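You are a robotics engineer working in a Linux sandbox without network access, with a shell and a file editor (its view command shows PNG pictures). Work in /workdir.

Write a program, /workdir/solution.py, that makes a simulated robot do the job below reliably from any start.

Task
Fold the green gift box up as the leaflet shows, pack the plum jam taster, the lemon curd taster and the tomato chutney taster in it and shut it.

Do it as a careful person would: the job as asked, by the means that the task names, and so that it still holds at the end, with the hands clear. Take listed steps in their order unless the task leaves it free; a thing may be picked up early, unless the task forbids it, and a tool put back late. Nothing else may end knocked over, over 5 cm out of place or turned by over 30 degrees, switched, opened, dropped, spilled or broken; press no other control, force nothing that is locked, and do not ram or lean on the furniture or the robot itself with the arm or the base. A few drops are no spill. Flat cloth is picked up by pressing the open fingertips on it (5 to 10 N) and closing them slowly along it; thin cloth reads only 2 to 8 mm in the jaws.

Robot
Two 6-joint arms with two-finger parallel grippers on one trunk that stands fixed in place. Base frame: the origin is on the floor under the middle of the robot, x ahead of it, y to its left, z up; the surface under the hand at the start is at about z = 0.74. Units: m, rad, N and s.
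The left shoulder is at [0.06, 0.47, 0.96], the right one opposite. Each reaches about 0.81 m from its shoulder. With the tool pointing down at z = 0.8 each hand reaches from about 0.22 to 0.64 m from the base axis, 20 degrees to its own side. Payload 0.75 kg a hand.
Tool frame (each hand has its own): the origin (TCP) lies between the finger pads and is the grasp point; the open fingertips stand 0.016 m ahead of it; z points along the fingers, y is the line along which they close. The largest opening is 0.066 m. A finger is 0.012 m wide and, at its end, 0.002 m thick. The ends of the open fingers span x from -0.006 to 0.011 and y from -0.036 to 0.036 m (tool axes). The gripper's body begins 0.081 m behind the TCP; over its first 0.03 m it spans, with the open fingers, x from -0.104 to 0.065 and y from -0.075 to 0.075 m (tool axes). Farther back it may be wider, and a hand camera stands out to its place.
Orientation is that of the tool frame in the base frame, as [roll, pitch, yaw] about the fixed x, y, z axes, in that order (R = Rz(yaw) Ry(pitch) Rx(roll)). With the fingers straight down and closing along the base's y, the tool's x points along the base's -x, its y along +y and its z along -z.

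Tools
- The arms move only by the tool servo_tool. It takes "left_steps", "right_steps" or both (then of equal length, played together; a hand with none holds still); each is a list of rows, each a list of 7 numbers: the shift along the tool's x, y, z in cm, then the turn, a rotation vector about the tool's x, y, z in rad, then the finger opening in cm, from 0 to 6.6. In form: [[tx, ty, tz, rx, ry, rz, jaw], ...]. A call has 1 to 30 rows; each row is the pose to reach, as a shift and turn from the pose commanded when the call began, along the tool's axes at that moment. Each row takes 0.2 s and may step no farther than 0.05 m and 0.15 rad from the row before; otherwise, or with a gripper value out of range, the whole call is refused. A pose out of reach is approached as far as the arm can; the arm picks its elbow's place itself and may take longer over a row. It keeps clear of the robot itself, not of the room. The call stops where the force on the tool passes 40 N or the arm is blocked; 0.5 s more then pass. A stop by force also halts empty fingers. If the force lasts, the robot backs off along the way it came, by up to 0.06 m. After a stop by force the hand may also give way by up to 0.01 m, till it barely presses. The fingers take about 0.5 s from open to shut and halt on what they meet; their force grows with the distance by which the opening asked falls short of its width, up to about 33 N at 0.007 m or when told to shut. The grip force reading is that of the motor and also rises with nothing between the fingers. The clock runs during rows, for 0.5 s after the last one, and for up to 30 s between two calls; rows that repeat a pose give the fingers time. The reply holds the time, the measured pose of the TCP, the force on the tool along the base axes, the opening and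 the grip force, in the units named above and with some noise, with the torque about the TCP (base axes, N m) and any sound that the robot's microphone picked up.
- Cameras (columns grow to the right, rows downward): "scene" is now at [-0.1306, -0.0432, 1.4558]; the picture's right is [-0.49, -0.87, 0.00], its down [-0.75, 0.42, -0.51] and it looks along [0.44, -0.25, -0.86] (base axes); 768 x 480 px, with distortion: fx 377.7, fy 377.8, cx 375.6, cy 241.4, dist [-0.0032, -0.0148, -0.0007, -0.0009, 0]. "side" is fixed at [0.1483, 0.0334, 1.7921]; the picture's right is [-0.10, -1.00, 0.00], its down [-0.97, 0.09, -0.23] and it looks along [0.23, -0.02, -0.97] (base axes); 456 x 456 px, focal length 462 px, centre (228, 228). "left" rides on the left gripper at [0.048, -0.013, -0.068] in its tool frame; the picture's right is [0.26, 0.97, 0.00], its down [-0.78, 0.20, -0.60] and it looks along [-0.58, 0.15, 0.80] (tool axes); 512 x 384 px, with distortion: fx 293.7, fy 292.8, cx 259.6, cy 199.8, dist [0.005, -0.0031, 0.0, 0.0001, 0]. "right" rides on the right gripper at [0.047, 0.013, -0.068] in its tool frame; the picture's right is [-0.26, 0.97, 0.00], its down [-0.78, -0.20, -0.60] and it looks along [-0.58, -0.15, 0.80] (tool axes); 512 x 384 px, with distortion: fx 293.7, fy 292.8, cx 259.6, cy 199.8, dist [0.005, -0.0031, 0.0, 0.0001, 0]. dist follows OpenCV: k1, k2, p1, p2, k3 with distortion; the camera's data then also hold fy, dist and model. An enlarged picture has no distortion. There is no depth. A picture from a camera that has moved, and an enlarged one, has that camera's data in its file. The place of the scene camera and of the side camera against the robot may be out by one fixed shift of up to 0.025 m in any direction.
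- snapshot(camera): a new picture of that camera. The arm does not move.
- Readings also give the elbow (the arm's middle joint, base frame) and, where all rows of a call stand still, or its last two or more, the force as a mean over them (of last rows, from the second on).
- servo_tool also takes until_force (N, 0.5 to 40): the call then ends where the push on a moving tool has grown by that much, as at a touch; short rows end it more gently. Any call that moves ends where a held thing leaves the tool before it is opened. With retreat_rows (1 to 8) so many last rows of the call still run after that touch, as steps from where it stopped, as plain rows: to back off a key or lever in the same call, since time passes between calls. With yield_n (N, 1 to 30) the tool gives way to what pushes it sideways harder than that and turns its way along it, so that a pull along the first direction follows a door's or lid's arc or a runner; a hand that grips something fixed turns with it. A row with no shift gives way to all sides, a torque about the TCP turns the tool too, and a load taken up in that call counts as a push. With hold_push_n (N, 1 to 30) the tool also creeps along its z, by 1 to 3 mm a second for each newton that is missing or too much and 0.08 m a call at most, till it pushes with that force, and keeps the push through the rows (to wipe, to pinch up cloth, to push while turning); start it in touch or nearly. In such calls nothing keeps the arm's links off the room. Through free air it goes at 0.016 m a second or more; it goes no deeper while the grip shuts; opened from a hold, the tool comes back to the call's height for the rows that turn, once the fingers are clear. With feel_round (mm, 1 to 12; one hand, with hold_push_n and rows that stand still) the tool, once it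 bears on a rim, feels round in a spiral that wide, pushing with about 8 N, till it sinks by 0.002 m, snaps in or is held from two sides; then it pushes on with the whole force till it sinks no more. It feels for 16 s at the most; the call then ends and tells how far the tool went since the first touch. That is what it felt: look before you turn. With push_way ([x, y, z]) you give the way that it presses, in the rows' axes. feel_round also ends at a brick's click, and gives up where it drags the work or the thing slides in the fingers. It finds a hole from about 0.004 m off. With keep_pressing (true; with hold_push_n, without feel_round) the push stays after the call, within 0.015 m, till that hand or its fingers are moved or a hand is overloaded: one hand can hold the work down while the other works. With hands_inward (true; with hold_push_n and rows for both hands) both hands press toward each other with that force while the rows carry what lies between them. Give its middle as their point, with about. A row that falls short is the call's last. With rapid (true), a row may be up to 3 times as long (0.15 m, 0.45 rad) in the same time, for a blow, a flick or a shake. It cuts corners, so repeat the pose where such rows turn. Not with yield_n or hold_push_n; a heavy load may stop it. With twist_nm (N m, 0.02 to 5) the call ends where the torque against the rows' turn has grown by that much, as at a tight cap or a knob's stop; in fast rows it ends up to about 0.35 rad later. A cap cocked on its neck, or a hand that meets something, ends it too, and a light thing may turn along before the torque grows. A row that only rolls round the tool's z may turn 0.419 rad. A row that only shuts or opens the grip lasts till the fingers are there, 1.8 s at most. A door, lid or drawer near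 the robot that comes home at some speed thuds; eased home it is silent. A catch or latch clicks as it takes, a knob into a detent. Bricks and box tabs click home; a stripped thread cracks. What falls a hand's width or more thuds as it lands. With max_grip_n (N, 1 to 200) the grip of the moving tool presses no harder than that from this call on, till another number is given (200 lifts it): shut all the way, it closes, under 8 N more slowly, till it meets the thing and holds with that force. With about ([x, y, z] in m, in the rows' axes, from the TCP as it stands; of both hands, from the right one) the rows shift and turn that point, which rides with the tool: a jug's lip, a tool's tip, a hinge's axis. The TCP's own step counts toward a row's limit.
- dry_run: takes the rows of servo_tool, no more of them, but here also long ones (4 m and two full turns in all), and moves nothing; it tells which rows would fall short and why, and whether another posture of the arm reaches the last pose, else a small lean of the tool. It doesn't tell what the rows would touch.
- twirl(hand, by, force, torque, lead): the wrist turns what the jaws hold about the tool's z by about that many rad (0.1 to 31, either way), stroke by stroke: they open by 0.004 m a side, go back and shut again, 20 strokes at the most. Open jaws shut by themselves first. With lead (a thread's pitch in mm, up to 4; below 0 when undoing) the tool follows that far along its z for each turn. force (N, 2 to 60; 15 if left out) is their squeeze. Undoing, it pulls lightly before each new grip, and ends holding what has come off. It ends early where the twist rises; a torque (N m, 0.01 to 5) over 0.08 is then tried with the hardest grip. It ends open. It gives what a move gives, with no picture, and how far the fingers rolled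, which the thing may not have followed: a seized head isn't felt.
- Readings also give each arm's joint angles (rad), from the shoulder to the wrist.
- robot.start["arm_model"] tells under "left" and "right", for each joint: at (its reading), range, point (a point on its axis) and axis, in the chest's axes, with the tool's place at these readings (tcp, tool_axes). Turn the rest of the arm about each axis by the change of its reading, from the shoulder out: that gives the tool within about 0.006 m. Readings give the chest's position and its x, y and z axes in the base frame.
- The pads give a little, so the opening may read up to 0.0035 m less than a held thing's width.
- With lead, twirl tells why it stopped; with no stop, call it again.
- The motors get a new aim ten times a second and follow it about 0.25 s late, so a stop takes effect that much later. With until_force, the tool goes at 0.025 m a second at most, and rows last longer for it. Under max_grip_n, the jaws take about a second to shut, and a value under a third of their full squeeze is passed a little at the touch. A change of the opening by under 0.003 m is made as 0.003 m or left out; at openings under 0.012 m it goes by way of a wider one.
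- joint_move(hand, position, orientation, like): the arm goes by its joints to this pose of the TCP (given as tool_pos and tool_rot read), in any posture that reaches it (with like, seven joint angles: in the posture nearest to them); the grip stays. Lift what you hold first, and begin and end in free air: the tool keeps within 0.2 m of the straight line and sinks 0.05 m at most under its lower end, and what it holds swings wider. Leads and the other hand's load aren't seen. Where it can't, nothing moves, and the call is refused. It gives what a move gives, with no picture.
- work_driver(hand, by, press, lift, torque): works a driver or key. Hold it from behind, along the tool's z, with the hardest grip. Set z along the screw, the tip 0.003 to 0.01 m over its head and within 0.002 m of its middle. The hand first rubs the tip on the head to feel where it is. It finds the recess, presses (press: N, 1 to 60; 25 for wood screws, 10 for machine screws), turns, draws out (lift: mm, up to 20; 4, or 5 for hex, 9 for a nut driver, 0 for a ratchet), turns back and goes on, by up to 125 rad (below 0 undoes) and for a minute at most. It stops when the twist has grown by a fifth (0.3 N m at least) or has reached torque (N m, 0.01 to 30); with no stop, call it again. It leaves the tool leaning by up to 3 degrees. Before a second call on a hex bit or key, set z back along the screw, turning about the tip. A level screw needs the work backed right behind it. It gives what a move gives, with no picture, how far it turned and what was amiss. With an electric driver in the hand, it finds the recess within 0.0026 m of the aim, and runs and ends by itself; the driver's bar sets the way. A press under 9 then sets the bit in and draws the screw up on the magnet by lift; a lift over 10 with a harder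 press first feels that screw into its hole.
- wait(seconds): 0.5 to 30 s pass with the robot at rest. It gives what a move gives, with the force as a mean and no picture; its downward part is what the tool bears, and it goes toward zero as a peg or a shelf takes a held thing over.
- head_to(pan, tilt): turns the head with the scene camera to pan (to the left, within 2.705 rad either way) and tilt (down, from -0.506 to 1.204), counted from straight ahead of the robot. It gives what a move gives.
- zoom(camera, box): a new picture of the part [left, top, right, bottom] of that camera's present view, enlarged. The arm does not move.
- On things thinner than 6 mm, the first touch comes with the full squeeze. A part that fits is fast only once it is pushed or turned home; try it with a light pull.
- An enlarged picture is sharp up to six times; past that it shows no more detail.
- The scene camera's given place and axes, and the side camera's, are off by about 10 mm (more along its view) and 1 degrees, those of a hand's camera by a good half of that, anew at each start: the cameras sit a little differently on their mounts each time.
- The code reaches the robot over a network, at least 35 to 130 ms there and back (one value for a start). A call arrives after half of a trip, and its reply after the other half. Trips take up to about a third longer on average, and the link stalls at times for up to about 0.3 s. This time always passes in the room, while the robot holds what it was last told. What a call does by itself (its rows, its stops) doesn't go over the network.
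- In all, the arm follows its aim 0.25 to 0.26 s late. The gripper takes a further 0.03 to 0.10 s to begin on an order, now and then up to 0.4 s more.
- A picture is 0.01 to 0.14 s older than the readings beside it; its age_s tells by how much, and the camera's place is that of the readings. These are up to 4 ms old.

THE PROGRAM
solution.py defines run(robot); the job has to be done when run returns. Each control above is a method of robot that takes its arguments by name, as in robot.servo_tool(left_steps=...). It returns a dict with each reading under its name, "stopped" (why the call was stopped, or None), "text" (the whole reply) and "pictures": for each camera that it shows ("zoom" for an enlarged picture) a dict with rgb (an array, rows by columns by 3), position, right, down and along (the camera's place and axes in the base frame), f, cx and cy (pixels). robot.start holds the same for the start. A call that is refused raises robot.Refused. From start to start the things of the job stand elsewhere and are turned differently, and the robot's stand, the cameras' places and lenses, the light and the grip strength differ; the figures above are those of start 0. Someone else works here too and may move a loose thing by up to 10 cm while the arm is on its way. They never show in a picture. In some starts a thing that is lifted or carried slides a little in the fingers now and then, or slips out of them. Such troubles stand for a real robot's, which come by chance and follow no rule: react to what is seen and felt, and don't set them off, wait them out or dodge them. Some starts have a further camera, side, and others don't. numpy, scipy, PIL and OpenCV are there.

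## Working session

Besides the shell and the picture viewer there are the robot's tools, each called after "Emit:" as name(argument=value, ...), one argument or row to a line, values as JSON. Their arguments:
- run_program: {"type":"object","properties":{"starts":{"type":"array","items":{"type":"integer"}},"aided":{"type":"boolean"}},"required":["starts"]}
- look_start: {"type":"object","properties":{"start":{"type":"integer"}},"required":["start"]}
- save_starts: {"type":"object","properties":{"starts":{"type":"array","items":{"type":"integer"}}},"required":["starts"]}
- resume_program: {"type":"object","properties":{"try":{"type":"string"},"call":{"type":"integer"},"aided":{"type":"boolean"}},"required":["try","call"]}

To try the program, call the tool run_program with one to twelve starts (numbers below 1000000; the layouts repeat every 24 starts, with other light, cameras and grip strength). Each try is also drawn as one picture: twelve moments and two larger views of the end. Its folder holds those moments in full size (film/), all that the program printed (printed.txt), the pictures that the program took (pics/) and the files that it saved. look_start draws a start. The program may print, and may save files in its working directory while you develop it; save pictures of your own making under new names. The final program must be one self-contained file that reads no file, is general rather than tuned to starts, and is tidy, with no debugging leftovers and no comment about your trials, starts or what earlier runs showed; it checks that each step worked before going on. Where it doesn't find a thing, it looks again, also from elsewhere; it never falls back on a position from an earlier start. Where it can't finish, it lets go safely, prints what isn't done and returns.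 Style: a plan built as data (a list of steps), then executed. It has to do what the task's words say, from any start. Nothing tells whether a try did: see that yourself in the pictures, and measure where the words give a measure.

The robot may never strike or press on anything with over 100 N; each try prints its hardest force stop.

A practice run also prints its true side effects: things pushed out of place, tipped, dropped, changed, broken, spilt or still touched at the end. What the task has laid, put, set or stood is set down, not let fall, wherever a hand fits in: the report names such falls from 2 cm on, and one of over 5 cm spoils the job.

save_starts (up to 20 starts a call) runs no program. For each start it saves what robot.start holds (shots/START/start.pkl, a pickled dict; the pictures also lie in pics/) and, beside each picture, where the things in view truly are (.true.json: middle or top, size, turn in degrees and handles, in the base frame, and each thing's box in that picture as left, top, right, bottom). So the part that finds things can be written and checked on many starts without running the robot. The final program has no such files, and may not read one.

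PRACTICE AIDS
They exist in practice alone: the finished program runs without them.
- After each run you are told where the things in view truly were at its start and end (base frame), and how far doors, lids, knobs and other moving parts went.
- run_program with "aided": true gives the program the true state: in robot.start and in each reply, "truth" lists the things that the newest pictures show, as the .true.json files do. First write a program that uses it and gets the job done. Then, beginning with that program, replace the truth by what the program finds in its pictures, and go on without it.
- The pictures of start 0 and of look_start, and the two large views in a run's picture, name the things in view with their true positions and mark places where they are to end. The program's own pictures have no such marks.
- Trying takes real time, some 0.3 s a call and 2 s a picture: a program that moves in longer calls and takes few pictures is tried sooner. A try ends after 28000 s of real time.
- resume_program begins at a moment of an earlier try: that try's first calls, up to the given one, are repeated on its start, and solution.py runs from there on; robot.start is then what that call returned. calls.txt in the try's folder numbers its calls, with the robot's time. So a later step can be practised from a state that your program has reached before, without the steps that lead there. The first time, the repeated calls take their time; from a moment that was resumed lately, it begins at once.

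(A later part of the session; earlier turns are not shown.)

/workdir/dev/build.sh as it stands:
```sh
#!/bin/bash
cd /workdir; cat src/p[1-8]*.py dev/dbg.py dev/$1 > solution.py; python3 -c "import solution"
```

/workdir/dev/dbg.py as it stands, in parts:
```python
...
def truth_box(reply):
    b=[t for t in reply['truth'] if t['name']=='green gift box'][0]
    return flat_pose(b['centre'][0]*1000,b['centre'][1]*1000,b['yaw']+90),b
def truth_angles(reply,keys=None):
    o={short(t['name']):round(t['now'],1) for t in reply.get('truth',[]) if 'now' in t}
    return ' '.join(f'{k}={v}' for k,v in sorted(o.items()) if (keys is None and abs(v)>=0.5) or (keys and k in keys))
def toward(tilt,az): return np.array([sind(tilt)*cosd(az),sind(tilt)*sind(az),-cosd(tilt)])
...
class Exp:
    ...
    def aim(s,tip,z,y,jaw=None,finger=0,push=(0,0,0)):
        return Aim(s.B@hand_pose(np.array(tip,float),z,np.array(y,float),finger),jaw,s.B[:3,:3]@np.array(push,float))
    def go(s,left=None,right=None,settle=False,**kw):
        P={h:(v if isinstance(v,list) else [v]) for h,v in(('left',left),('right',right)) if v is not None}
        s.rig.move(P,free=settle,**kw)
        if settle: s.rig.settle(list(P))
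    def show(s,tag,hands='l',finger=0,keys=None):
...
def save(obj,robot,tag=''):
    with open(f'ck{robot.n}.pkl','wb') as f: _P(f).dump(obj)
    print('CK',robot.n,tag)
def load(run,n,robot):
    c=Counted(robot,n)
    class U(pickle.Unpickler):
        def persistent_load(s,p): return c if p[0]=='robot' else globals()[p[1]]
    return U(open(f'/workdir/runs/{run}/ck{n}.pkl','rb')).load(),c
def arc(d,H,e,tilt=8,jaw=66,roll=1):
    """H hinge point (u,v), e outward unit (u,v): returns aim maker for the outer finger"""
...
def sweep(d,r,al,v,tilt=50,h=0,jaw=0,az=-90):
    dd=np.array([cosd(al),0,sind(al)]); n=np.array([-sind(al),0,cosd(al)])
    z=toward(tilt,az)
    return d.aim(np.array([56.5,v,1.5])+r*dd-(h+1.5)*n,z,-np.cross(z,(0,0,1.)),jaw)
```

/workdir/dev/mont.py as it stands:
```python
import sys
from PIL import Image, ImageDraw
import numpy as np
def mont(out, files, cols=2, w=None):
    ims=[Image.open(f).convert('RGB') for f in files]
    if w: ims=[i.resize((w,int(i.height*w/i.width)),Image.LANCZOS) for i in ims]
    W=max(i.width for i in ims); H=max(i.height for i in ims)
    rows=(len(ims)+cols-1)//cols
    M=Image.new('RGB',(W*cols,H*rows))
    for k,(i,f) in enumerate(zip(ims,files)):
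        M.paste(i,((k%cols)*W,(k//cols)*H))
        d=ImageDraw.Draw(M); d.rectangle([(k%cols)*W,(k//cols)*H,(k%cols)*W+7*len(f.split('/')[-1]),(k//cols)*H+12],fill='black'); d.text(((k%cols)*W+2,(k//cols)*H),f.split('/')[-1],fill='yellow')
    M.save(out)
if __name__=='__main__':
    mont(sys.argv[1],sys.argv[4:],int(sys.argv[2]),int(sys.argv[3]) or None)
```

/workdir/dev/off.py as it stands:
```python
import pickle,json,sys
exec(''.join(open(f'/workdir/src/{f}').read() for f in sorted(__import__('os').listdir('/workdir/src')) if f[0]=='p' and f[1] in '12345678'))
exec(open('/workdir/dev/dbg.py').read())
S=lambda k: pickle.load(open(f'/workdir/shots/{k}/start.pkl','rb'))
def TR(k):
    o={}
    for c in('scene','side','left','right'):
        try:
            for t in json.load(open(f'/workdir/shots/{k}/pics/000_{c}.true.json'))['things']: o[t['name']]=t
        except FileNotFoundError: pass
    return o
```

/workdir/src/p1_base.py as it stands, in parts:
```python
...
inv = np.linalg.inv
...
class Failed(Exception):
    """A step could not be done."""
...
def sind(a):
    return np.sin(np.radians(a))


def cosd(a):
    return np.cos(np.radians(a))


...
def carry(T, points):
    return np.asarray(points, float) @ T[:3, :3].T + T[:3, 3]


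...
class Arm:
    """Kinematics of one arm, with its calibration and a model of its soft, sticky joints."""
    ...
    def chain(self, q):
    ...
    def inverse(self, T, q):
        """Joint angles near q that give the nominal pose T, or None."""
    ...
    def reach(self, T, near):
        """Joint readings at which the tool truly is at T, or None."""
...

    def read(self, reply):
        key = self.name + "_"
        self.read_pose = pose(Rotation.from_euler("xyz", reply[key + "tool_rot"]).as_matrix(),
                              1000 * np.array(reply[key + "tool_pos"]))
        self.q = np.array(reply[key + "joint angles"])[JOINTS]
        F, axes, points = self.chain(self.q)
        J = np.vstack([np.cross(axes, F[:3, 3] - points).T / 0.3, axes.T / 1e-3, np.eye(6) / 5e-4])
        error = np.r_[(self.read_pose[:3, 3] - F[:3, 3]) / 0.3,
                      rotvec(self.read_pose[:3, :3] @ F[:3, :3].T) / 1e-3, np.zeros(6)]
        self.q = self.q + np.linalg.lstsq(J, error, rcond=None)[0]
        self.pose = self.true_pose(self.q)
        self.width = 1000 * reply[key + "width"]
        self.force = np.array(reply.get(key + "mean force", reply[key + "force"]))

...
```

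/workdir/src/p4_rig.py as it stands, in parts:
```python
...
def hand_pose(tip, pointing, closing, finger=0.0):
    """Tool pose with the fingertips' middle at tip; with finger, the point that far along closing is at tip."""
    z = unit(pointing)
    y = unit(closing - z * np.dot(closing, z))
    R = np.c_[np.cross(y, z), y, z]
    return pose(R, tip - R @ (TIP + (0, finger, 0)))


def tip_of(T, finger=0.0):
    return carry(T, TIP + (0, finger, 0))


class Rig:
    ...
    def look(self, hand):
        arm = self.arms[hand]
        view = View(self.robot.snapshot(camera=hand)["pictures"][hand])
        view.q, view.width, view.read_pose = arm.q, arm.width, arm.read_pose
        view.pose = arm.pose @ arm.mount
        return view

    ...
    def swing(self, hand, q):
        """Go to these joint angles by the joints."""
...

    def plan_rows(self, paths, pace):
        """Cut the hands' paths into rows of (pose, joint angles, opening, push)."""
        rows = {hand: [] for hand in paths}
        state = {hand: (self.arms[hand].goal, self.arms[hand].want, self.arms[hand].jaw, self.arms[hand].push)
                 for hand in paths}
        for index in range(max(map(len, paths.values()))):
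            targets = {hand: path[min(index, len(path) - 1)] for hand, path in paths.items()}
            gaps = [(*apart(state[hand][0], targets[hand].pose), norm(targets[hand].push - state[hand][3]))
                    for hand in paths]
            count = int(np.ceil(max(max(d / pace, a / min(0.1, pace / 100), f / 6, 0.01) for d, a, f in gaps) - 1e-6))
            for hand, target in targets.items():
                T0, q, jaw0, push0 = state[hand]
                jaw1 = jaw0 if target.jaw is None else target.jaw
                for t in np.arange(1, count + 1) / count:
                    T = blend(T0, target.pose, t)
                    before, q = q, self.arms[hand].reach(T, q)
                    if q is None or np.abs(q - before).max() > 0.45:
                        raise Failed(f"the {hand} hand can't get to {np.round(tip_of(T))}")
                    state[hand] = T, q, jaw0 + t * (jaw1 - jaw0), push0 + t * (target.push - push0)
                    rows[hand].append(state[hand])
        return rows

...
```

```bash
cd /workdir && python3 - <<'E'
import re
p='src/p1_base.py'; s=open(p).read()
s=s.replace('''    def read(self, reply):
        key''','''    def posture(self, T):
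        """The easiest joint readings for the true pose T, whatever the arm's present posture, or None."""
        wrist = carry(T, (0, 0, -200)) - self.points[0]
        found = []
        for roll, turn in itertools.product((0.0, -1.2, 1.2), (0.0, -2.0, 2.0)):
            seed = np.array([self.zero[0], 0.4, 1.0, roll, 1.0, turn])
            now = self.chain(seed)[2][4] - self.points[0]
            seed[0] += np.arctan2(wrist[1], wrist[0]) - np.arctan2(now[1], now[0])
            q = self.inverse(T, seed)
            for flip in (0, 1) if q is not None else ():
                other = np.r_[q[:3], q[3:] * (1, 1 - 2 * flip, 1) + flip * np.array([np.pi, 0, np.pi])]
                found.append(self.reach(T, (other + np.pi) % (2 * np.pi) - np.pi))
            if any(q is not None for q in found):
                return min((q for q in found if q is not None), key=lambda q: abs(q[3]) + 0.3 * abs(q[5]) - 0.5 * np.sign(q[4]))
        return None

    def read(self, reply):
        key''')
open(p,'w').write(s)
p='src/p4_rig.py'; s=open(p).read()
s=s.replace('''    def plan_rows(self''','''    def travel(self, hand, T):
        """Go through free air to the pose T, in the posture that suits it."""
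        q = self.arms[hand].posture(T)
        if q is None:
            raise Failed(f"the {hand} hand can't reach {np.round(tip_of(T))}")
        self.swing(hand, q)

    def plan_rows(self''')
open(p,'w').write(s)
E
cat > dev/t13.py <<'E'
exec(open('/workdir/dev/off.py').read())
import time
np.set_printoptions(precision=2)
a=Arm('left',S(0)); r=Arm('right',S(0))
print(a.limits)
for arm,tip,tilt,az in((a,(480,380,860),50,-90),(a,(400,290,830),60,-90),(r,(320,170,745),36,80),(a,(590,290,745),10,-90)):
    z=toward(tilt,az); t=time.time()
    print(arm.posture(hand_pose(np.array(tip,float),z,-np.cross(z,(0,0,1.)))),time.time()-t)
E
python3 dev/t13.py
cat > dev/e16.py <<'E'
def run(robot):
    d,robot=load('025_start0',50,robot)
    def L(ab,f=0,fz=0,out=0,h=0,u=250):
        al=0.72*ab
        p=np.array([56.5+65.1*cosd(ab)+(u-121.6)*cosd(ab+al),77+out,65.1*sind(ab)+(u-121.6)*sind(ab+al)+h])
        return d.aim(p,toward(10,-90),(0,1,0),66,33,push=(0,-f,-fz))
    sh=lambda t: d.show(t,'l',33)
    F=4
    d.rig.travel('left',L(0,out=5,h=140).pose)
    d.go(left=[L(0,out=5,h=8)],settle=True); sh('above')
    d.go(left=L(0,out=5),pace=3); sh('land')
    d.go(left=[L(0,h=0.3),L(0,1,7),L(0,1,7),L(0,F,7)],pace=2,ease=0.004); sh('seat')
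    for part in((2,5),(10,),(15,),(20,),(25,),(30,)):
        d.go(left=[L(al,F) for al in part],pace=6,ease=0.005); sh('up')
    d.go(left=[L(28),L(20,out=4),L(20,out=30,h=50)],pace=10); sh('off')
    save(d,robot,'hooked'); d.look((80,0,30),200)
    sh=lambda t: d.show(t,'l')
    d.rig.travel('left',sweep(d,90,7,185,h=-130).pose)
    d.go(left=[sweep(d,90,9,165,h=7)],settle=True); sh('beside')
    d.go(left=[sweep(d,90,9,115,h=7)],pace=10); sh('in')
    for al,v,t in((20,95,54),(35,80,58),(50,72,60),(70,72,60),(90,72,60),(105,72,60)):
        d.go(left=[sweep(d,88,al,v,t,h=5)],pace=8); sh(f's{al}')
        if al in(35,105): d.look((60,0,80),200)
    d.go(left=[sweep(d,88,80,72,60,h=5),sweep(d,88,55,72,60,h=5),sweep(d,88,40,90,60,h=5),sweep(d,88,40,170,60,h=5)],pace=12); sh('off')
    save(d,robot,'raised')
E
dev/build.sh e16.py
```

```text
[[-3.05  3.05]
 [-1.82  1.22]
 [ 0.03  3.11]
 [-3.05  3.05]
 [-1.83  2.2 ]
 [-3.05  3.05]]
[-0.17  0.5   1.77  0.92  1.25 -2.22] 0.004490375518798828
[-0.02  0.47  2.14  1.28  1.13 -2.55] 0.0037627220153808594
[ 1.14  1.11  0.87  0.28  0.57 -0.45] 0.002061605453491211
[ 0.27  0.95  1.06  0.19  1.09 -1.39] 0.0029823780059814453
```

Emit:
resume_program(
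  try="025_start0",
  call=50,
  aided=true,
)

```text
start 0: the program ran to its end; ended at 136 s after 30 calls; force stops 0; side effects: gift is still touched; picture: runs/026_start0/film.png
truly, at the start (base frame, m): green gift box middle [0.322, 0.047, 0.741], turned -105.0 degrees; plum jam taster middle [0.404, -0.336, 0.764], turned 13.0 degrees; green gift box inside top [0.326, 0.046, 0.743], turned -105.0 degrees; lemon curd taster middle [0.39, -0.274, 0.764], turned 13.0 degrees; tomato chutney taster middle [0.376, -0.213, 0.764], turned 13.0 degrees; green gift box back wall middle [0.408, 0.024, 0.741], turned to -0.0 degrees (shut 90.0, open 0.0); green gift box right back ear middle [0.377, -0.087, 0.741], turned to 0.0 degrees (shut 90.0, open 0.0); green gift box right outer wall middle [0.29, -0.075, 0.741], turned to -0.0 degrees (shut 90.0, open 0.0); taster tray middle [0.39, -0.274, 0.746], turned 13.0 degrees; green gift box right wall top middle [0.281, -0.11, 0.741], turned to 0.0 degrees (shut 90.0, open 0.0); green gift box front wall middle [0.236, 0.069, 0.741], turned to 0.0 degrees (shut 90.0, open 0.0); green gift box lid middle [0.493, 0.002, 0.741], turned to -0.0 degrees (shut 90.0, open 0.0); green gift box right front ear middle [0.208, -0.042, 0.741], turned to -0.0 degrees (shut 90.0, open 0.0); green gift box right lid wing middle [0.466, -0.1, 0.741], turned to 0.0 degrees (shut 90.0, open 0.0); green gift box right inner wall middle [0.272, -0.144, 0.741], turned to 0.0 degrees (shut 90.0, open 0.0); green gift box left back ear middle [0.436, 0.136, 0.741], turned to 0.0 degrees (shut 90.0, open 0.0)
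truly, at the end (base frame, m): green gift box middle [0.344, 0.211, 0.741], turned -93.0 degrees; plum jam taster middle [0.404, -0.336, 0.764], turned 13.0 degrees; green gift box inside top [0.348, 0.211, 0.743], turned -93.0 degrees; lemon curd taster middle [0.39, -0.274, 0.764], turned 13.0 degrees; tomato chutney taster middle [0.376, -0.213, 0.764], turned 13.0 degrees; green gift box right outer wall middle [0.337, 0.085, 0.742], turned to 0.0 degrees (shut 90.0, open 0.0); green gift box front wall middle [0.255, 0.216, 0.742], turned to 0.0 degrees (shut 90.0, open 0.0); green gift box right front ear middle [0.25, 0.101, 0.742], turned to 0.0 degrees (shut 90.0, open 0.0); green gift box left back ear middle [0.438, 0.321, 0.742], turned to 0.0 degrees (shut 90.0, open 0.0); green gift box right wall top middle [0.335, 0.049, 0.742], turned to 0.3 degrees (shut 90.0, open 0.0); green gift box left lid wing middle [0.526, 0.307, 0.742], turned to 0.0 degrees (shut 90.0, open 0.0); green gift box back wall middle [0.433, 0.206, 0.742], turned to 0.0 degrees (shut 90.0, open 0.0); green gift box right back ear middle [0.425, 0.091, 0.742], turned to 0.1 degrees (shut 90.0, open 0.0); green gift box left inner wall middle [0.355, 0.408, 0.742], turned to -0.0 degrees (shut 90.0, open 0.0); green gift box left wall top middle [0.353, 0.372, 0.742], turned to 0.2 degrees (shut 90.0, open 0.0); green gift box right inner wall middle [0.333, 0.014, 0.742], turned to 0.0 degrees (shut 90.0, open 0.0)
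truly, parts that move: green gift box back wall turns from 90 (shut) to 0 (open) degrees: -0 at the start, -0 to -0 on the way, 0 at the end; green gift box right back ear turns from 90 (shut) to 0 (open) degrees: 0 at the start, 0 to 0.1 on the way, 0.1 at the end; green gift box right outer wall turns from 90 (shut) to 0 (open) degrees: -0 at the start, -0 to -0 on the way, 0 at the end; green gift box right wall top turns from 90 (shut) to 0 (open) degrees: 0 at the start, 0 to 0.3 on the way, 0.3 at the end; green gift box front wall turns from 90 (shut) to 0 (open) degrees: 0 at the start, 0 to 0 on the way, 0 at the end; green gift box lid turns from 90 (shut) to 0 (open) degrees: -0 at the start, -0 to -0 on the way, -0 at the end; green gift box right front ear turns from 90 (shut) to 0 (open) degrees: -0 at the start, -0 to -0 on the way, 0 at the end; green gift box right lid wing turns from 90 (shut) to 0 (open) degrees: 0 at the start, 0 to 0 on the way, 0 at the end
above l goal[250  82   8] at[250.9  81.9   8.3] F[-1  1 -2] | box [0 0 1] 0 0 
land l goal[250  82   0] at[250.9  82.    1.7] F[-6  1  2] | box [ 0 -1  1] 0 0 
seat l goal[250  77   0] at[252.   75.9   1.1] F[-3  8  4] | box [ 0 -1  1] 0 0 
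up l goal[248  77  25] at[236.5  41.2  26. ] F[ 7 -2 -1] | box [ 2 -3  1] -1 0 
up l goal[243  77  49] at[232.2  42.5  48.9] F[ 7 -3 -2] | box [ 2 -3  1] -1 0 
up l goal[235  77  73] at[225.6  44.9  73.8] F[ 6 -2 -1] | box [ 2 -3  1] -1 0 
up l goal[224  77  95] at[214.8  47.   95.2] F[ 7 -2 -2] | box [ 2 -3  1] -1 0 
up l goal[209  77 115] at[200.6  47.5 116.1] F[ 6 -2  0] | box [ 2 -3  1] -1 0 
up l goal[193  77 133] at[183.9  51.  133.4] F[ 5 -2  0] | box [ 2 -3  1] -1 0 
off l goal[224 107 145] at[225.  109.1 145.2] F[ 1  1 -2] | box [ 2 -3  1] -1 0 
CK 64 hooked
beside l goal[147 165   7] at[146.  164.1   6.4] F[1 0 1] | box [ 2 -3  1] -1 0 
in l goal[147 115   7] at[145.8 114.6   6.4] F[ 2  0 -2] | box [ 2 -3  1] -1 0 
s20 l goal[141  95  25] at[138.8  95.1  27.1] F[ 3  1 -2] | box [ 2 -3  1] -1 0 
s35 l goal[132  80  47] at[131.5  79.9  47.6] F[ 3  0 -2] | box [ 2 -3  1] -1 0 
s50 l goal[118  72  65] at[115.9  71.6  64.7] F[ 3  0 -2] | box [ 2 -3  1] -1 0 
s70 l goal[93 72 82] at[92.  71.3 83.6] F[ 3  0 -2] | box [ 2 -3  1] -1 0 
s90 l goal[63 72 89] at[62.4 72.5 89.8] F[ 3  1 -2] | box [ 2 -3  1] -1 0 
s105 l goal[40 72 88] at[40.1 72.7 88.5] F[ 3 -1 -3] | box [ 2 -3  1] -1 0 
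off l goal[128 170  53] at[128.4 171.3  53.8] F[-3 -1  2] | box [ 2 -3  1] -1 0 
CK 80 raised
```

```bash
cd /workdir && cat > dev/e17.py <<'E'
def run(robot):
    d,robot=load('025_start0',50,robot)
    def L(h,f=0,fz=0,out=0,u=250):
        return d.aim((u,77+out,h),toward(10,-90),(0,1,0),66,33,push=(0,-f,-fz))
    def sh(t):
        a=d.rig.arms['left']
        print(t,tip_of(inv(d.B)@a.pose,33),np.round(d.B[:3,:3].T@a.force,1),'aim-q',np.round(1e3*(a.aim-a.q)),truth_angles(d.rig.reply,('bw','l','tf','f','llw','ltf')),truth_box(d.rig.reply)[1]['centre'],truth_box(d.rig.reply)[1]['yaw'])
    F=3
    d.rig.travel('left',L(140,out=5).pose)
    d.go(left=[L(8,out=5)],settle=True); d.look((230,60,0),60); sh('above')
    print([t['name'] for t in d.robot.zoom(camera='scene',box=[300,100,500,225])['truth']])
    d.look((230,60,0),60)
    d.go(left=L(0,0,4,out=5),pace=3); sh('land')
    d.go(left=L(0.8,0,0,out=5),pace=3); sh('hover')
    d.go(left=[L(0.8),L(0.8,1.5)],pace=2,ease=0.004); sh('in')
    d.go(left=[L(0,1.5,5)],pace=2,ease=0.004); sh('down')
    d.go(left=[L(0,F,5)],pace=2,ease=0.004); sh('seat'); d.rig.look('left')
    for h in(0,1,2,3,4,6,9,13,20,30):
        d.go(left=[L(h,F)],pace=3,ease=0.004); sh(f'up{h}')
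        if h in(3,9): d.rig.look('left')
E
dev/build.sh e17.py
```

```text
(no output)
```

Emit:
resume_program(
  try="025_start0",
  call=50,
  aided=true,
)

```text
start 0: the program ran to its end; ended at 114 s after 26 calls; force stops 0; side effects: gift is still touched; picture: runs/027_start0/film.png
truly, at the start (base frame, m): green gift box middle [0.322, 0.047, 0.741], turned -105.0 degrees; plum jam taster middle [0.404, -0.336, 0.764], turned 13.0 degrees; green gift box inside top [0.326, 0.046, 0.743], turned -105.0 degrees; lemon curd taster middle [0.39, -0.274, 0.764], turned 13.0 degrees; tomato chutney taster middle [0.376, -0.213, 0.764], turned 13.0 degrees; green gift box back wall middle [0.408, 0.024, 0.741], turned to -0.0 degrees (shut 90.0, open 0.0); green gift box right back ear middle [0.377, -0.087, 0.741], turned to 0.0 degrees (shut 90.0, open 0.0); green gift box right outer wall middle [0.29, -0.075, 0.741], turned to -0.0 degrees (shut 90.0, open 0.0); taster tray middle [0.39, -0.274, 0.746], turned 13.0 degrees; green gift box right wall top middle [0.281, -0.11, 0.741], turned to 0.0 degrees (shut 90.0, open 0.0); green gift box front wall middle [0.236, 0.069, 0.741], turned to 0.0 degrees (shut 90.0, open 0.0); green gift box lid middle [0.493, 0.002, 0.741], turned to -0.0 degrees (shut 90.0, open 0.0); green gift box right front ear middle [0.208, -0.042, 0.741], turned to -0.0 degrees (shut 90.0, open 0.0); green gift box right lid wing middle [0.466, -0.1, 0.741], turned to 0.0 degrees (shut 90.0, open 0.0); green gift box right inner wall middle [0.272, -0.144, 0.741], turned to 0.0 degrees (shut 90.0, open 0.0); green gift box left back ear middle [0.436, 0.136, 0.741], turned to 0.0 degrees (shut 90.0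, open 0.0)
truly, at the end (base frame, m): green gift box middle [0.343, 0.211, 0.741], turned -93.0 degrees; plum jam taster middle [0.404, -0.336, 0.764], turned 13.0 degrees; green gift box inside top [0.347, 0.211, 0.743], turned -93.0 degrees; lemon curd taster middle [0.39, -0.274, 0.764], turned 13.0 degrees; tomato chutney taster middle [0.376, -0.213, 0.764], turned 13.0 degrees; green gift box tuck flap middle [0.603, 0.198, 0.742], turned to 0.0 degrees (shut 90.0, open 0.0); green gift box right outer wall middle [0.337, 0.086, 0.741], turned to 0.0 degrees (shut 90.0, open 0.0); green gift box front wall middle [0.255, 0.216, 0.742], turned to 0.0 degrees (shut 90.0, open 0.0); green gift box lid middle [0.52, 0.203, 0.742], turned to 0.2 degrees (shut 90.0, open 0.0); green gift box right front ear middle [0.25, 0.101, 0.742], turned to 0.0 degrees (shut 90.0, open 0.0); green gift box right wall top middle [0.335, 0.05, 0.742], turned to 0.3 degrees (shut 90.0, open 0.0); green gift box left lid wing middle [0.525, 0.309, 0.742], turned to 0.0 degrees (shut 90.0, open 0.0); green gift box back wall middle [0.432, 0.207, 0.741], turned to -0.0 degrees (shut 90.0, open 0.0); green gift box right back ear middle [0.425, 0.092, 0.742], turned to 0.1 degrees (shut 90.0, open 0.0); green gift box right inner wall middle [0.334, 0.014, 0.742], turned to 0.0 degrees (shut 90.0, open 0.0); green gift box right lid wing middle [0.514, 0.097, 0.742], turned to 0.0 degrees (shut 90.0, open 0.0)
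truly, parts that move: green gift box back wall turns from 90 (shut) to 0 (open) degrees: -0 at the start, -0 to 0.5 on the way, -0 at the end; green gift box right back ear turns from 90 (shut) to 0 (open) degrees: 0 at the start, 0 to 0.1 on the way, 0.1 at the end; green gift box right outer wall turns from 90 (shut) to 0 (open) degrees: -0 at the start, -0 to -0 on the way, 0 at the end; green gift box right wall top turns from 90 (shut) to 0 (open) degrees: 0 at the start, 0 to 0.3 on the way, 0.3 at the end; green gift box front wall turns from 90 (shut) to 0 (open) degrees: 0 at the start, 0 to 0 on the way, 0 at the end; green gift box lid turns from 90 (shut) to 0 (open) degrees: -0 at the start, -0 to 0.2 on the way, 0.2 at the end; green gift box right front ear turns from 90 (shut) to 0 (open) degrees: -0 at the start, -0 to -0 on the way, 0 at the end; green gift box right lid wing turns from 90 (shut) to 0 (open) degrees: 0 at the start, 0 to 0 on the way, 0 at the end
92.0
['green gift box', 'plum jam taster', 'green gift box inside', 'lemon curd taster', 'tomato chutney taster', 'green gift box tuck flap', 'green gift box right outer wall', 'green gift box front wall', 'green gift box right front ear', 'green gift box lid', 'green gift box left lid wing', 'green gift box right wall top', 'green gift box back wall', 'green gift box right back ear', 'green gift box right inner wall', 'green gift box right lid wing']
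land [249.8  83.2   0.8] [-1.6 -0.3  7.9] aim-q [ -1.  -5.  10.  -1. -11.   3.] bw=-0.0 l=0.0 llw=0.0 tf=0.0 [0.342, 0.213, 0.741] -92.0
hover [249.7  83.3   0.5] [ 6.2 -1.8  0.6] aim-q [ -0. -37.   6.   6.  -6.   4.] bw=-0.0 l=0.0 llw=0.0 tf=0.0 [0.342, 0.213, 0.741] -92.0
in [248.5  76.2   0.4] [-4.9  3.6  1.6] aim-q [ 16.  -5. -24.  14.   5.   3.] bw=0.0 l=0.0 llw=0.0 tf=-0.0 [0.342, 0.213, 0.741] -92.0
down [248.5  76.2   0.4] [0.7 2.5 7.8] aim-q [ 16.   3. -14.   5.   4.   3.] bw=-0.0 l=0.0 llw=0.0 tf=-0.0 [0.342, 0.213, 0.741] -92.0
seat [248.1  76.3   0.5] [-3.   5.5  6.2] aim-q [ 34.   1. -11.  19.  -3.   3.] bw=-0.0 l=0.0 llw=0.0 tf=-0.0 [0.342, 0.213, 0.741] -92.0
up0 [249.   74.2   0.6] [-0.8  4.3  3.5] aim-q [ 34.  -6. -20.  19.   2.   3.] bw=0.0 l=-0.0 llw=0.0 tf=0.0 [0.342, 0.213, 0.741] -92.0
up1 [248.8  73.7   1.6] [-3.   4.7  0. ] aim-q [ 34. -16. -15.  17.  -3.   4.] bw=0.4 l=-0.0 llw=0.0 tf=0.0 [0.342, 0.213, 0.741] -92.0
up2 [249.6  70.8   3.1] [ 5.   2.7 -0.5] aim-q [ 31. -26. -11.  14.  -0.   4.] bw=0.5 l=0.1 llw=0.0 tf=0.0 [0.343, 0.212, 0.741] -93.0
up3 [248.7  70.7   3.3] [ 3.5  2.6 -1.5] aim-q [ 30. -35. -11.  13.  -3.   4.] bw=0.5 l=0.1 llw=0.0 tf=0.0 [0.343, 0.212, 0.741] -93.0
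up4 [245.6  59.3   6.7] [ 4.7 -0.4 -1.8] aim-q [ 13. -39. -11.   4.  -3.   1.] bw=-0.0 l=0.2 llw=0.0 tf=0.0 [0.343, 0.211, 0.741] -93.0
up6 [246.   51.3  13.9] [ 7.1 -2.4 -1.5] aim-q [  1. -33. -13.  -0.   4.   2.] bw=-0.0 l=0.2 llw=0.0 tf=0.0 [0.343, 0.211, 0.741] -93.0
up9 [245.4  51.5  15.1] [ 4.2 -1.1 -2.1] aim-q [  1. -35. -16.  -1.   7.   3.] bw=-0.0 l=0.2 llw=0.0 tf=0.0 [0.343, 0.211, 0.741] -93.0
up13 [244.   51.8  16.9] [ 3.   0.4 -0.6] aim-q [  1. -38. -17.  -2.   6.   4.] bw=-0.0 l=0.2 llw=0.0 tf=0.0 [0.343, 0.211, 0.741] -93.0
up20 [243.4  51.8  23.8] [ 2.3 -0.4 -1.9] aim-q [  1. -37. -19.  -3.   4.   7.] bw=-0.0 l=0.2 llw=0.0 tf=0.0 [0.343, 0.211, 0.741] -93.0
up30 [243.4  51.9  34.3] [ 2.1 -1.3 -1.7] aim-q [  1. -35. -22.  -4.   7.   5.] bw=-0.0 l=0.2 llw=0.0 tf=0.0 [0.343, 0.211, 0.741] -93.0
```

```bash
cd /workdir && cat > dev/e18.py <<'E'
def run(robot):
    d,robot=load('025_start0',50,robot)
    K=('bw','l','tf','llw','lbe')
    L=arc(d,(85,90),(0,1),tilt=8)
    sh=lambda t: d.show(t,'l',33,K)
    R=51.5;F=6
    d.rig.travel('left',L(R+5,0,h=120).pose)
    d.go(left=[L(R+5,0,h=8)],settle=True); d.look((120,60,0),160)
    d.go(left=L(R+5,0),pace=3); sh('land')
    d.go(left=[L(R,0,h=0.3),L(R,0,1,7),L(R,0,1,7),L(R,0,F,7)],pace=2,ease=0.004); sh('seat')
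    d.go(left=[L(R,al,F) for al in (6,12,20,30,40,50)],pace=5,ease=0.005); sh('up')
    d.go(left=[L(R,48),L(R+8,35),L(R+14,20)],pace=8); sh('off')
    def S(al,v=100,h=5,r=50,tilt=50):
        dd=np.array([cosd(al),0,sind(al)]); n=np.array([-sind(al),0,cosd(al)])
        return d.aim(np.array([56.5,v,0])+r*dd+h*n,toward(tilt,-90),(0,1,0),66,33)
    d.go(left=[S(0,160,20),S(0,152,5)],settle=True); sh('beside'); save(d,robot,'ear')
    d.go(left=[S(0)],pace=8); sh('in')
    for al in (15,30,45):
        d.go(left=[S(al)],pace=6); sh(f'lift{al}')
    d.look((90,60,40),130)
    d.go(left=[S(25),S(12,110),S(12,160),S(12,190,110)],pace=10); sh('off')
    save(d,robot,'hooked')
    sh=lambda t: d.show(t,'l',0,K)
    d.rig.travel('left',sweep(d,90,7,195,h=-110).pose)
    d.go(left=[sweep(d,90,9,165,h=7)],settle=True); sh('beside')
    d.go(left=[sweep(d,90,9,115,h=7)],pace=10); sh('in')
    for al,v,t in((20,95,54),(35,80,58),(50,72,60),(70,72,60),(90,72,60),(105,72,60)):
        d.go(left=[sweep(d,88,al,v,t,h=5)],pace=8); sh(f's{al}')
        if al in(35,105): d.look((60,0,80),200)
    d.go(left=[sweep(d,88,80,72,60,h=5),sweep(d,88,55,72,60,h=5),sweep(d,88,40,90,60,h=5),sweep(d,88,40,170,60,h=5)],pace=12); sh('off')
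    save(d,robot,'raised')
E
dev/build.sh e18.py
```

```text
(no output)
```

Emit:
resume_program(
  try="025_start0",
  call=50,
  aided=true,
)

```text
start 0: the program ran to its end; ended at 140 s after 32 calls; force stops 0; side effects: gift is still touched; picture: runs/028_start0/film.png
truly, at the start (base frame, m): green gift box middle [0.322, 0.047, 0.741], turned -105.0 degrees; plum jam taster middle [0.404, -0.336, 0.764], turned 13.0 degrees; green gift box inside top [0.326, 0.046, 0.743], turned -105.0 degrees; lemon curd taster middle [0.39, -0.274, 0.764], turned 13.0 degrees; tomato chutney taster middle [0.376, -0.213, 0.764], turned 13.0 degrees; green gift box back wall middle [0.408, 0.024, 0.741], turned to -0.0 degrees (shut 90.0, open 0.0); green gift box right back ear middle [0.377, -0.087, 0.741], turned to 0.0 degrees (shut 90.0, open 0.0); green gift box right outer wall middle [0.29, -0.075, 0.741], turned to -0.0 degrees (shut 90.0, open 0.0); taster tray middle [0.39, -0.274, 0.746], turned 13.0 degrees; green gift box right wall top middle [0.281, -0.11, 0.741], turned to 0.0 degrees (shut 90.0, open 0.0); green gift box front wall middle [0.236, 0.069, 0.741], turned to 0.0 degrees (shut 90.0, open 0.0); green gift box lid middle [0.493, 0.002, 0.741], turned to -0.0 degrees (shut 90.0, open 0.0); green gift box right front ear middle [0.208, -0.042, 0.741], turned to -0.0 degrees (shut 90.0, open 0.0); green gift box right lid wing middle [0.466, -0.1, 0.741], turned to 0.0 degrees (shut 90.0, open 0.0); green gift box right inner wall middle [0.272, -0.144, 0.741], turned to 0.0 degrees (shut 90.0, open 0.0); green gift box left back ear middle [0.436, 0.136, 0.741], turned to 0.0 degrees (shut 90.0, open 0.0)
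truly, at the end (base frame, m): green gift box middle [0.342, 0.212, 0.741], turned -92.0 degrees; plum jam taster middle [0.404, -0.336, 0.764], turned 13.0 degrees; green gift box inside top [0.346, 0.212, 0.743], turned -92.0 degrees; lemon curd taster middle [0.39, -0.274, 0.764], turned 13.0 degrees; tomato chutney taster middle [0.376, -0.213, 0.764], turned 13.0 degrees; green gift box right outer wall middle [0.338, 0.086, 0.742], turned to 0.0 degrees (shut 90.0, open 0.0); green gift box front wall middle [0.253, 0.215, 0.742], turned to 0.0 degrees (shut 90.0, open 0.0); green gift box right front ear middle [0.25, 0.1, 0.742], turned to 0.0 degrees (shut 90.0, open 0.0); green gift box left back ear middle [0.433, 0.32, 0.755], turned to 33.1 degrees (shut 90.0, open 0.0); green gift box right wall top middle [0.336, 0.05, 0.742], turned to 0.3 degrees (shut 90.0, open 0.0); green gift box left lid wing middle [0.522, 0.312, 0.742], turned to 0.0 degrees (shut 90.0, open 0.0); green gift box back wall middle [0.431, 0.209, 0.742], turned to -0.0 degrees (shut 90.0, open 0.0); green gift box right back ear middle [0.426, 0.094, 0.742], turned to 0.1 degrees (shut 90.0, open 0.0); green gift box left inner wall middle [0.348, 0.409, 0.742], turned to 0.0 degrees (shut 90.0, open 0.0); green gift box left wall top middle [0.347, 0.373, 0.742], turned to 0.2 degrees (shut 90.0, open 0.0); green gift box right inner wall middle [0.335, 0.015, 0.742], turned to 0.0 degrees (shut 90.0, open 0.0)
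truly, parts that move: green gift box back wall turns from 90 (shut) to 0 (open) degrees: -0 at the start, -0 to 4.3 on the way, -0 at the end; green gift box right back ear turns from 90 (shut) to 0 (open) degrees: 0 at the start, 0 to 0.1 on the way, 0.1 at the end; green gift box right outer wall turns from 90 (shut) to 0 (open) degrees: -0 at the start, -0 to -0 on the way, 0 at the end; green gift box right wall top turns from 90 (shut) to 0 (open) degrees: 0 at the start, 0 to 0.3 on the way, 0.3 at the end; green gift box front wall turns from 90 (shut) to 0 (open) degrees: 0 at the start, 0 to 0 on the way, 0 at the end; green gift box lid turns from 90 (shut) to 0 (open) degrees: -0 at the start, -0.1 to -0 on the way, 0 at the end; green gift box right front ear turns from 90 (shut) to 0 (open) degrees: -0 at the start, -0 to -0 on the way, 0 at the end; green gift box right lid wing turns from 90 (shut) to 0 (open) degrees: 0 at the start, 0 to 0 on the way, 0 at the end
land l goal[ 85 146   0] at[ 84.4 147.7   0.7] F[-1  0  5] | box [ 0 -1  1] 0 0 bw=-0.0 lbe=0.0 llw=0.0
seat l goal[ 85 141   0] at[ 84.  139.8   0.5] F[2 9 7] | box [ 0 -2  1] 0 0 bw=0.0 lbe=-0.0 llw=0.0
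up l goal[ 85 124  40] at[ 83.9 122.9  39.5] F[0 6 1] | box [ 0 -2  1] 0 0 bw=-0.0 l=0.0 lbe=48.0 llw=0.0
off l goal[ 85 152  22] at[ 84.  154.3  21.6] F[1 0 2] | box [ 0 -2  1] 0 0 bw=-0.0 lbe=19.7 llw=0.0
beside l goal[107 152   5] at[107.  152.1   4.9] F[-4 -1  1] | box [ 0 -2  1] 0 0 bw=-0.0 lbe=19.7 llw=0.0
CK 62 ear
in l goal[106 100   5] at[108.1 102.6   7.1] F[ 3  1 -2] | box [ 0 -2  1] 0 0 bw=-0.0 l=0.0 lbe=31.8 llw=0.0
lift15 l goal[104 100  18] at[103.1 102.7  16.6] F[ 4  0 -5] | box [ 0 -2  2] 0 0 bw=3.6 l=-0.0 lbe=43.5 llw=0.0
lift30 l goal[ 97 100  29] at[ 97.7 102.6  28.5] F[ 4  0 -4] | box [ 0 -2  2] 0 0 bw=4.3 l=-0.1 lbe=60.8 llw=0.0
lift45 l goal[ 88 100  39] at[ 88.9 102.3  39.1] F[ 3  1 -3] | box [ 0 -2  1] 0 0 bw=2.6 l=-0.1 lbe=69.5 llw=0.0
off l goal[ 83 190 118] at[ 81.2 191.4 117. ] F[ 1  0 -2] | box [ 0 -2  1] 0 0 bw=-0.0 lbe=33.1
CK 68 hooked
beside l goal[147 165   7] at[147.  165.    7.7] F[ 3  0 -2] | box [ 0 -2  1] 0 0 bw=-0.0 lbe=33.1 llw=0.0
in l goal[147 115   7] at[147.2 114.3   9.1] F[ 3  1 -3] | box [ 0 -2  1] 0 0 bw=-0.0 l=0.0 lbe=33.1 llw=0.0
s20 l goal[141  95  25] at[142.3  95.8  26. ] F[ 3  0 -3] | box [ 0 -2  1] 0 0 bw=-0.0 l=0.0 lbe=33.1 llw=0.0
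s35 l goal[132  80  47] at[131.5  80.8  48.7] F[ 5  0 -3] | box [ 0 -2  1] 0 0 bw=-0.0 l=0.0 lbe=33.1 llw=0.0
s50 l goal[118  72  65] at[118.1  71.7  66.5] F[ 3 -1 -2] | box [ 0 -2  1] 0 0 bw=-0.0 l=0.0 lbe=33.1 llw=0.0
s70 l goal[93 72 82] at[91.5 71.3 83.6] F[ 4  0 -2] | box [ 0 -2  1] 0 0 bw=-0.0 lbe=33.1 llw=0.0
s90 l goal[63 72 89] at[62.4 71.9 92.4] F[ 3 -1 -2] | box [ 0 -2  1] 0 0 bw=-0.0 lbe=33.1 llw=0.0
s105 l goal[40 72 88] at[39.8 72.6 89.5] F[ 4  0 -2] | box [ 0 -2  1] 0 0 bw=-0.0 lbe=33.1
off l goal[128 170  53] at[128.6 171.4  54.2] F[-2 -1  1] | box [ 0 -2  1] 0 0 bw=-0.0 lbe=33.1 llw=0.0
CK 82 raised
```

```bash
cd /workdir && cat > dev/e19.py <<'E'
def run(robot):
    d,robot=load('028_start0',62,robot)
    K=('bw','l','tf','llw','lbe')
    sh=lambda t: d.show(t,'l',33,K)
    def S(al,v=90,h=2.6,r=50,tilt=50,f=0):
        dd=np.array([cosd(al),0,sind(al)]); n=np.array([-sind(al),0,cosd(al)])
        return d.aim(np.array([56.5,v,0])+r*dd+h*n,toward(tilt,-90),(0,1,0),66,33,push=(0,-f,0))
    d.go(left=[S(0,120,4),S(0),S(0,f=2)],pace=8); sh('in')
    for al in (10,25,40,52):
        d.go(left=[S(al,f=2)],pace=6); sh(f'lift{al}')
    d.look((90,60,40),130)
    d.go(left=[S(25),S(10,100),S(10,160),S(12,190,110)],pace=10); sh('off')
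    save(d,robot,'hooked')
    sh=lambda t: d.show(t,'l',0,K)
    d.rig.travel('left',sweep(d,90,7,195,h=-110).pose)
    d.go(left=[sweep(d,90,9,165,h=7)],settle=True); sh('beside')
    d.go(left=[sweep(d,90,9,115,h=7)],pace=10); sh('in')
    for al,v,t in((20,95,54),(35,80,58),(50,72,60),(70,72,60),(90,72,60),(105,72,60)):
        d.go(left=[sweep(d,88,al,v,t,h=5)],pace=8); sh(f's{al}')
        if al in(35,105): d.look((60,0,80),200)
    d.go(left=[sweep(d,88,80,72,60,h=5),sweep(d,88,55,72,60,h=5),sweep(d,88,40,90,60,h=5),sweep(d,88,40,170,60,h=5)],pace=12); sh('off')
    save(d,robot,'raised')
E
dev/build.sh e19.py
```

```text
(no output)
```

Emit:
resume_program(
  try="028_start0",
  call=62,
  aided=true,
)

```text
start 0: the program ran to its end; ended at 143 s after 22 calls; force stops 0; side effects: gift is still touched; picture: runs/029_start0/film.png
truly, at the start (base frame, m): green gift box middle [0.322, 0.047, 0.741], turned -105.0 degrees; plum jam taster middle [0.404, -0.336, 0.764], turned 13.0 degrees; green gift box inside top [0.326, 0.046, 0.743], turned -105.0 degrees; lemon curd taster middle [0.39, -0.274, 0.764], turned 13.0 degrees; tomato chutney taster middle [0.376, -0.213, 0.764], turned 13.0 degrees; green gift box back wall middle [0.408, 0.024, 0.741], turned to -0.0 degrees (shut 90.0, open 0.0); green gift box right back ear middle [0.377, -0.087, 0.741], turned to 0.0 degrees (shut 90.0, open 0.0); green gift box right outer wall middle [0.29, -0.075, 0.741], turned to -0.0 degrees (shut 90.0, open 0.0); taster tray middle [0.39, -0.274, 0.746], turned 13.0 degrees; green gift box right wall top middle [0.281, -0.11, 0.741], turned to 0.0 degrees (shut 90.0, open 0.0); green gift box front wall middle [0.236, 0.069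, 0.741], turned to 0.0 degrees (shut 90.0, open 0.0); green gift box lid middle [0.493, 0.002, 0.741], turned to -0.0 degrees (shut 90.0, open 0.0); green gift box right front ear middle [0.208, -0.042, 0.741], turned to -0.0 degrees (shut 90.0, open 0.0); green gift box right lid wing middle [0.466, -0.1, 0.741], turned to 0.0 degrees (shut 90.0, open 0.0); green gift box right inner wall middle [0.272, -0.144, 0.741], turned to 0.0 degrees (shut 90.0, open 0.0); green gift box left back ear middle [0.436, 0.136, 0.741], turned to 0.0 degrees (shut 90.0, open 0.0)
truly, at the end (base frame, m): green gift box middle [0.347, 0.207, 0.741], turned -96.0 degrees; plum jam taster middle [0.404, -0.336, 0.764], turned 13.0 degrees; green gift box inside top [0.351, 0.207, 0.743], turned -96.0 degrees; lemon curd taster middle [0.39, -0.274, 0.764], turned 13.0 degrees; tomato chutney taster middle [0.376, -0.213, 0.764], turned 13.0 degrees; green gift box right outer wall middle [0.334, 0.082, 0.742], turned to 0.0 degrees (shut 90.0, open 0.0); green gift box front wall middle [0.259, 0.216, 0.742], turned to 0.7 degrees (shut 90.0, open 0.0); green gift box right front ear middle [0.248, 0.102, 0.742], turned to 0.0 degrees (shut 90.0, open 0.0); green gift box left back ear middle [0.443, 0.311, 0.759], turned to 21.0 degrees (shut 90.0, open 0.0); green gift box right wall top middle [0.33, 0.046, 0.742], turned to 0.3 degrees (shut 90.0, open 0.0); green gift box left lid wing middle [0.526, 0.291, 0.786], turned to 31.8 degrees (shut 90.0, open 0.0); green gift box back wall middle [0.435, 0.198, 0.75], turned to 15.7 degrees (shut 90.0, open 0.0); green gift box left inner wall middle [0.368, 0.403, 0.742], turned to 0.0 degrees (shut 90.0, open 0.0); green gift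 box right back ear middle [0.421, 0.084, 0.75], turned to 0.1 degrees (shut 90.0, open 0.0); green gift box left wall top middle [0.364, 0.368, 0.742], turned to 0.2 degrees (shut 90.0, open 0.0); green gift box left outer wall middle [0.36, 0.332, 0.742], turned to 0.0 degrees (shut 90.0, open 0.0)
truly, parts that move: green gift box back wall turns from 90 (shut) to 0 (open) degrees: -0 at the start, -0 to 51.9 on the way, 15.7 at the end; green gift box right back ear turns from 90 (shut) to 0 (open) degrees: 0 at the start, 0 to 0.1 on the way, 0.1 at the end; green gift box right outer wall turns from 90 (shut) to 0 (open) degrees: -0 at the start, -0 to -0 on the way, 0 at the end; green gift box right wall top turns from 90 (shut) to 0 (open) degrees: 0 at the start, 0 to 0.3 on the way, 0.3 at the end; green gift box front wall turns from 90 (shut) to 0 (open) degrees: 0 at the start, 0 to 0.7 on the way, 0.7 at the end; green gift box lid turns from 90 (shut) to 0 (open) degrees: -0 at the start, -0.3 to 0.2 on the way, -0.3 at the end; green gift box right front ear turns from 90 (shut) to 0 (open) degrees: -0 at the start, -0 to -0 on the way, 0 at the end; green gift box right lid wing turns from 90 (shut) to 0 (open) degrees: 0 at the start, 0 to 0 on the way, 0 at the end
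in l goal[107  90   3] at[106.2  91.6   2.1] F[-3  4  3] | box [ 0 -2  1] 0 0 bw=0.0 l=-0.0 lbe=34.9 llw=0.0
lift10 l goal[105  90  11] at[104.2  90.3  10.1] F[ 6  2 -7] | box [ 0 -2  2] 0 0 bw=9.7 l=-0.0 lbe=40.2 llw=0.0
lift25 l goal[101  90  23] at[100.3  91.4  18.7] F[  5   3 -10] | box [-1 -2  2] 0 1 bw=20.1 l=-0.0 lbe=41.8 llw=0.0
lift40 l goal[93 90 34] at[92.5 91.6 30.4] F[  5   3 -10] | box [-1 -2  2] 1 1 bw=38.6 l=-0.0 lbe=41.8 llw=0.0
lift52 l goal[85 90 41] at[85.3 92.1 36.7] F[  6   3 -10] | box [-1 -2  2] 1 1 bw=51.7 l=-0.0 lbe=41.1 llw=0.0
off l goal[ 83 190 118] at[ 80.6 190.6 117.7] F[ 2 -1 -2] | box [-1 -2  1] 1 0 bw=19.3 lbe=21.1 llw=0.0
CK 69 hooked
beside l goal[147 165   7] at[146.3 165.1   7.3] F[-1  0  1] | box [-1 -2  1] 1 0 bw=19.3 lbe=21.1 llw=0.0
in l goal[147 115   7] at[144.6 118.8   8.8] F[ 4  2 -2] | box [-1 -2  1] 0 0 bw=19.2 l=-0.0 lbe=21.1 llw=0.1
s20 l goal[141  95  25] at[144.9 108.4  26.1] F[ 4  4 -3] | box [ 3 -4  1] -2 0 bw=25.2 l=-0.0 lbe=21.0 llw=6.5
s35 l goal[132  80  47] at[136.1  93.4  46.5] F[ 4  4 -3] | box [ 6 -7  1] -4 0 bw=31.7 l=0.2 lbe=21.0 llw=28.5
s50 l goal[118  72  65] at[120.8  80.4  65.4] F[ 3  3 -2] | box [ 6 -7  2] -4 0 bw=34.9 l=0.2 lbe=21.0 llw=71.1
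s70 l goal[93 72 82] at[92.3 71.8 81.9] F[ 3  1 -3] | box [ 6 -7  1] -4 0 bw=15.7 l=-0.3 lbe=21.0 llw=31.8
s90 l goal[63 72 89] at[63.2 73.2 90.2] F[ 2 -1 -3] | box [ 6 -7  1] -4 0 bw=15.7 lbe=21.0 llw=31.8
s105 l goal[40 72 88] at[41.  73.6 89.6] F[ 4  0 -2] | box [ 6 -7  1] -4 0 bw=15.7 lbe=21.0
off l goal[128 170  53] at[126.8 171.   54.2] F[-3 -1  2] | box [ 6 -7  1] -4 0 bw=15.7 lbe=21.0 llw=31.8
CK 84 raised
```

```bash
cd /workdir && ls runs/029_start0/pics runs/029_start0/film | head -40; python3 dev/mont.py pics/m.png 2 760 $(ls runs/029_start0/pics/*zoom.png | tail -3) runs/029_start0/film/$(ls runs/029_start0/film | tail -1)
```

```text
runs/029_start0/film:
00_84s.png
01_91s.png
02_97s.png
03_97s.png
04_103s.png
05_110s.png
06_117s.png
07_123s.png
08_130s.png
09_130s.png
10_138s.png
11_143s.png

runs/029_start0/pics:
089_zoom.json
089_zoom.png
101_zoom.json
101_zoom.png
107_zoom.json
107_zoom.png
```

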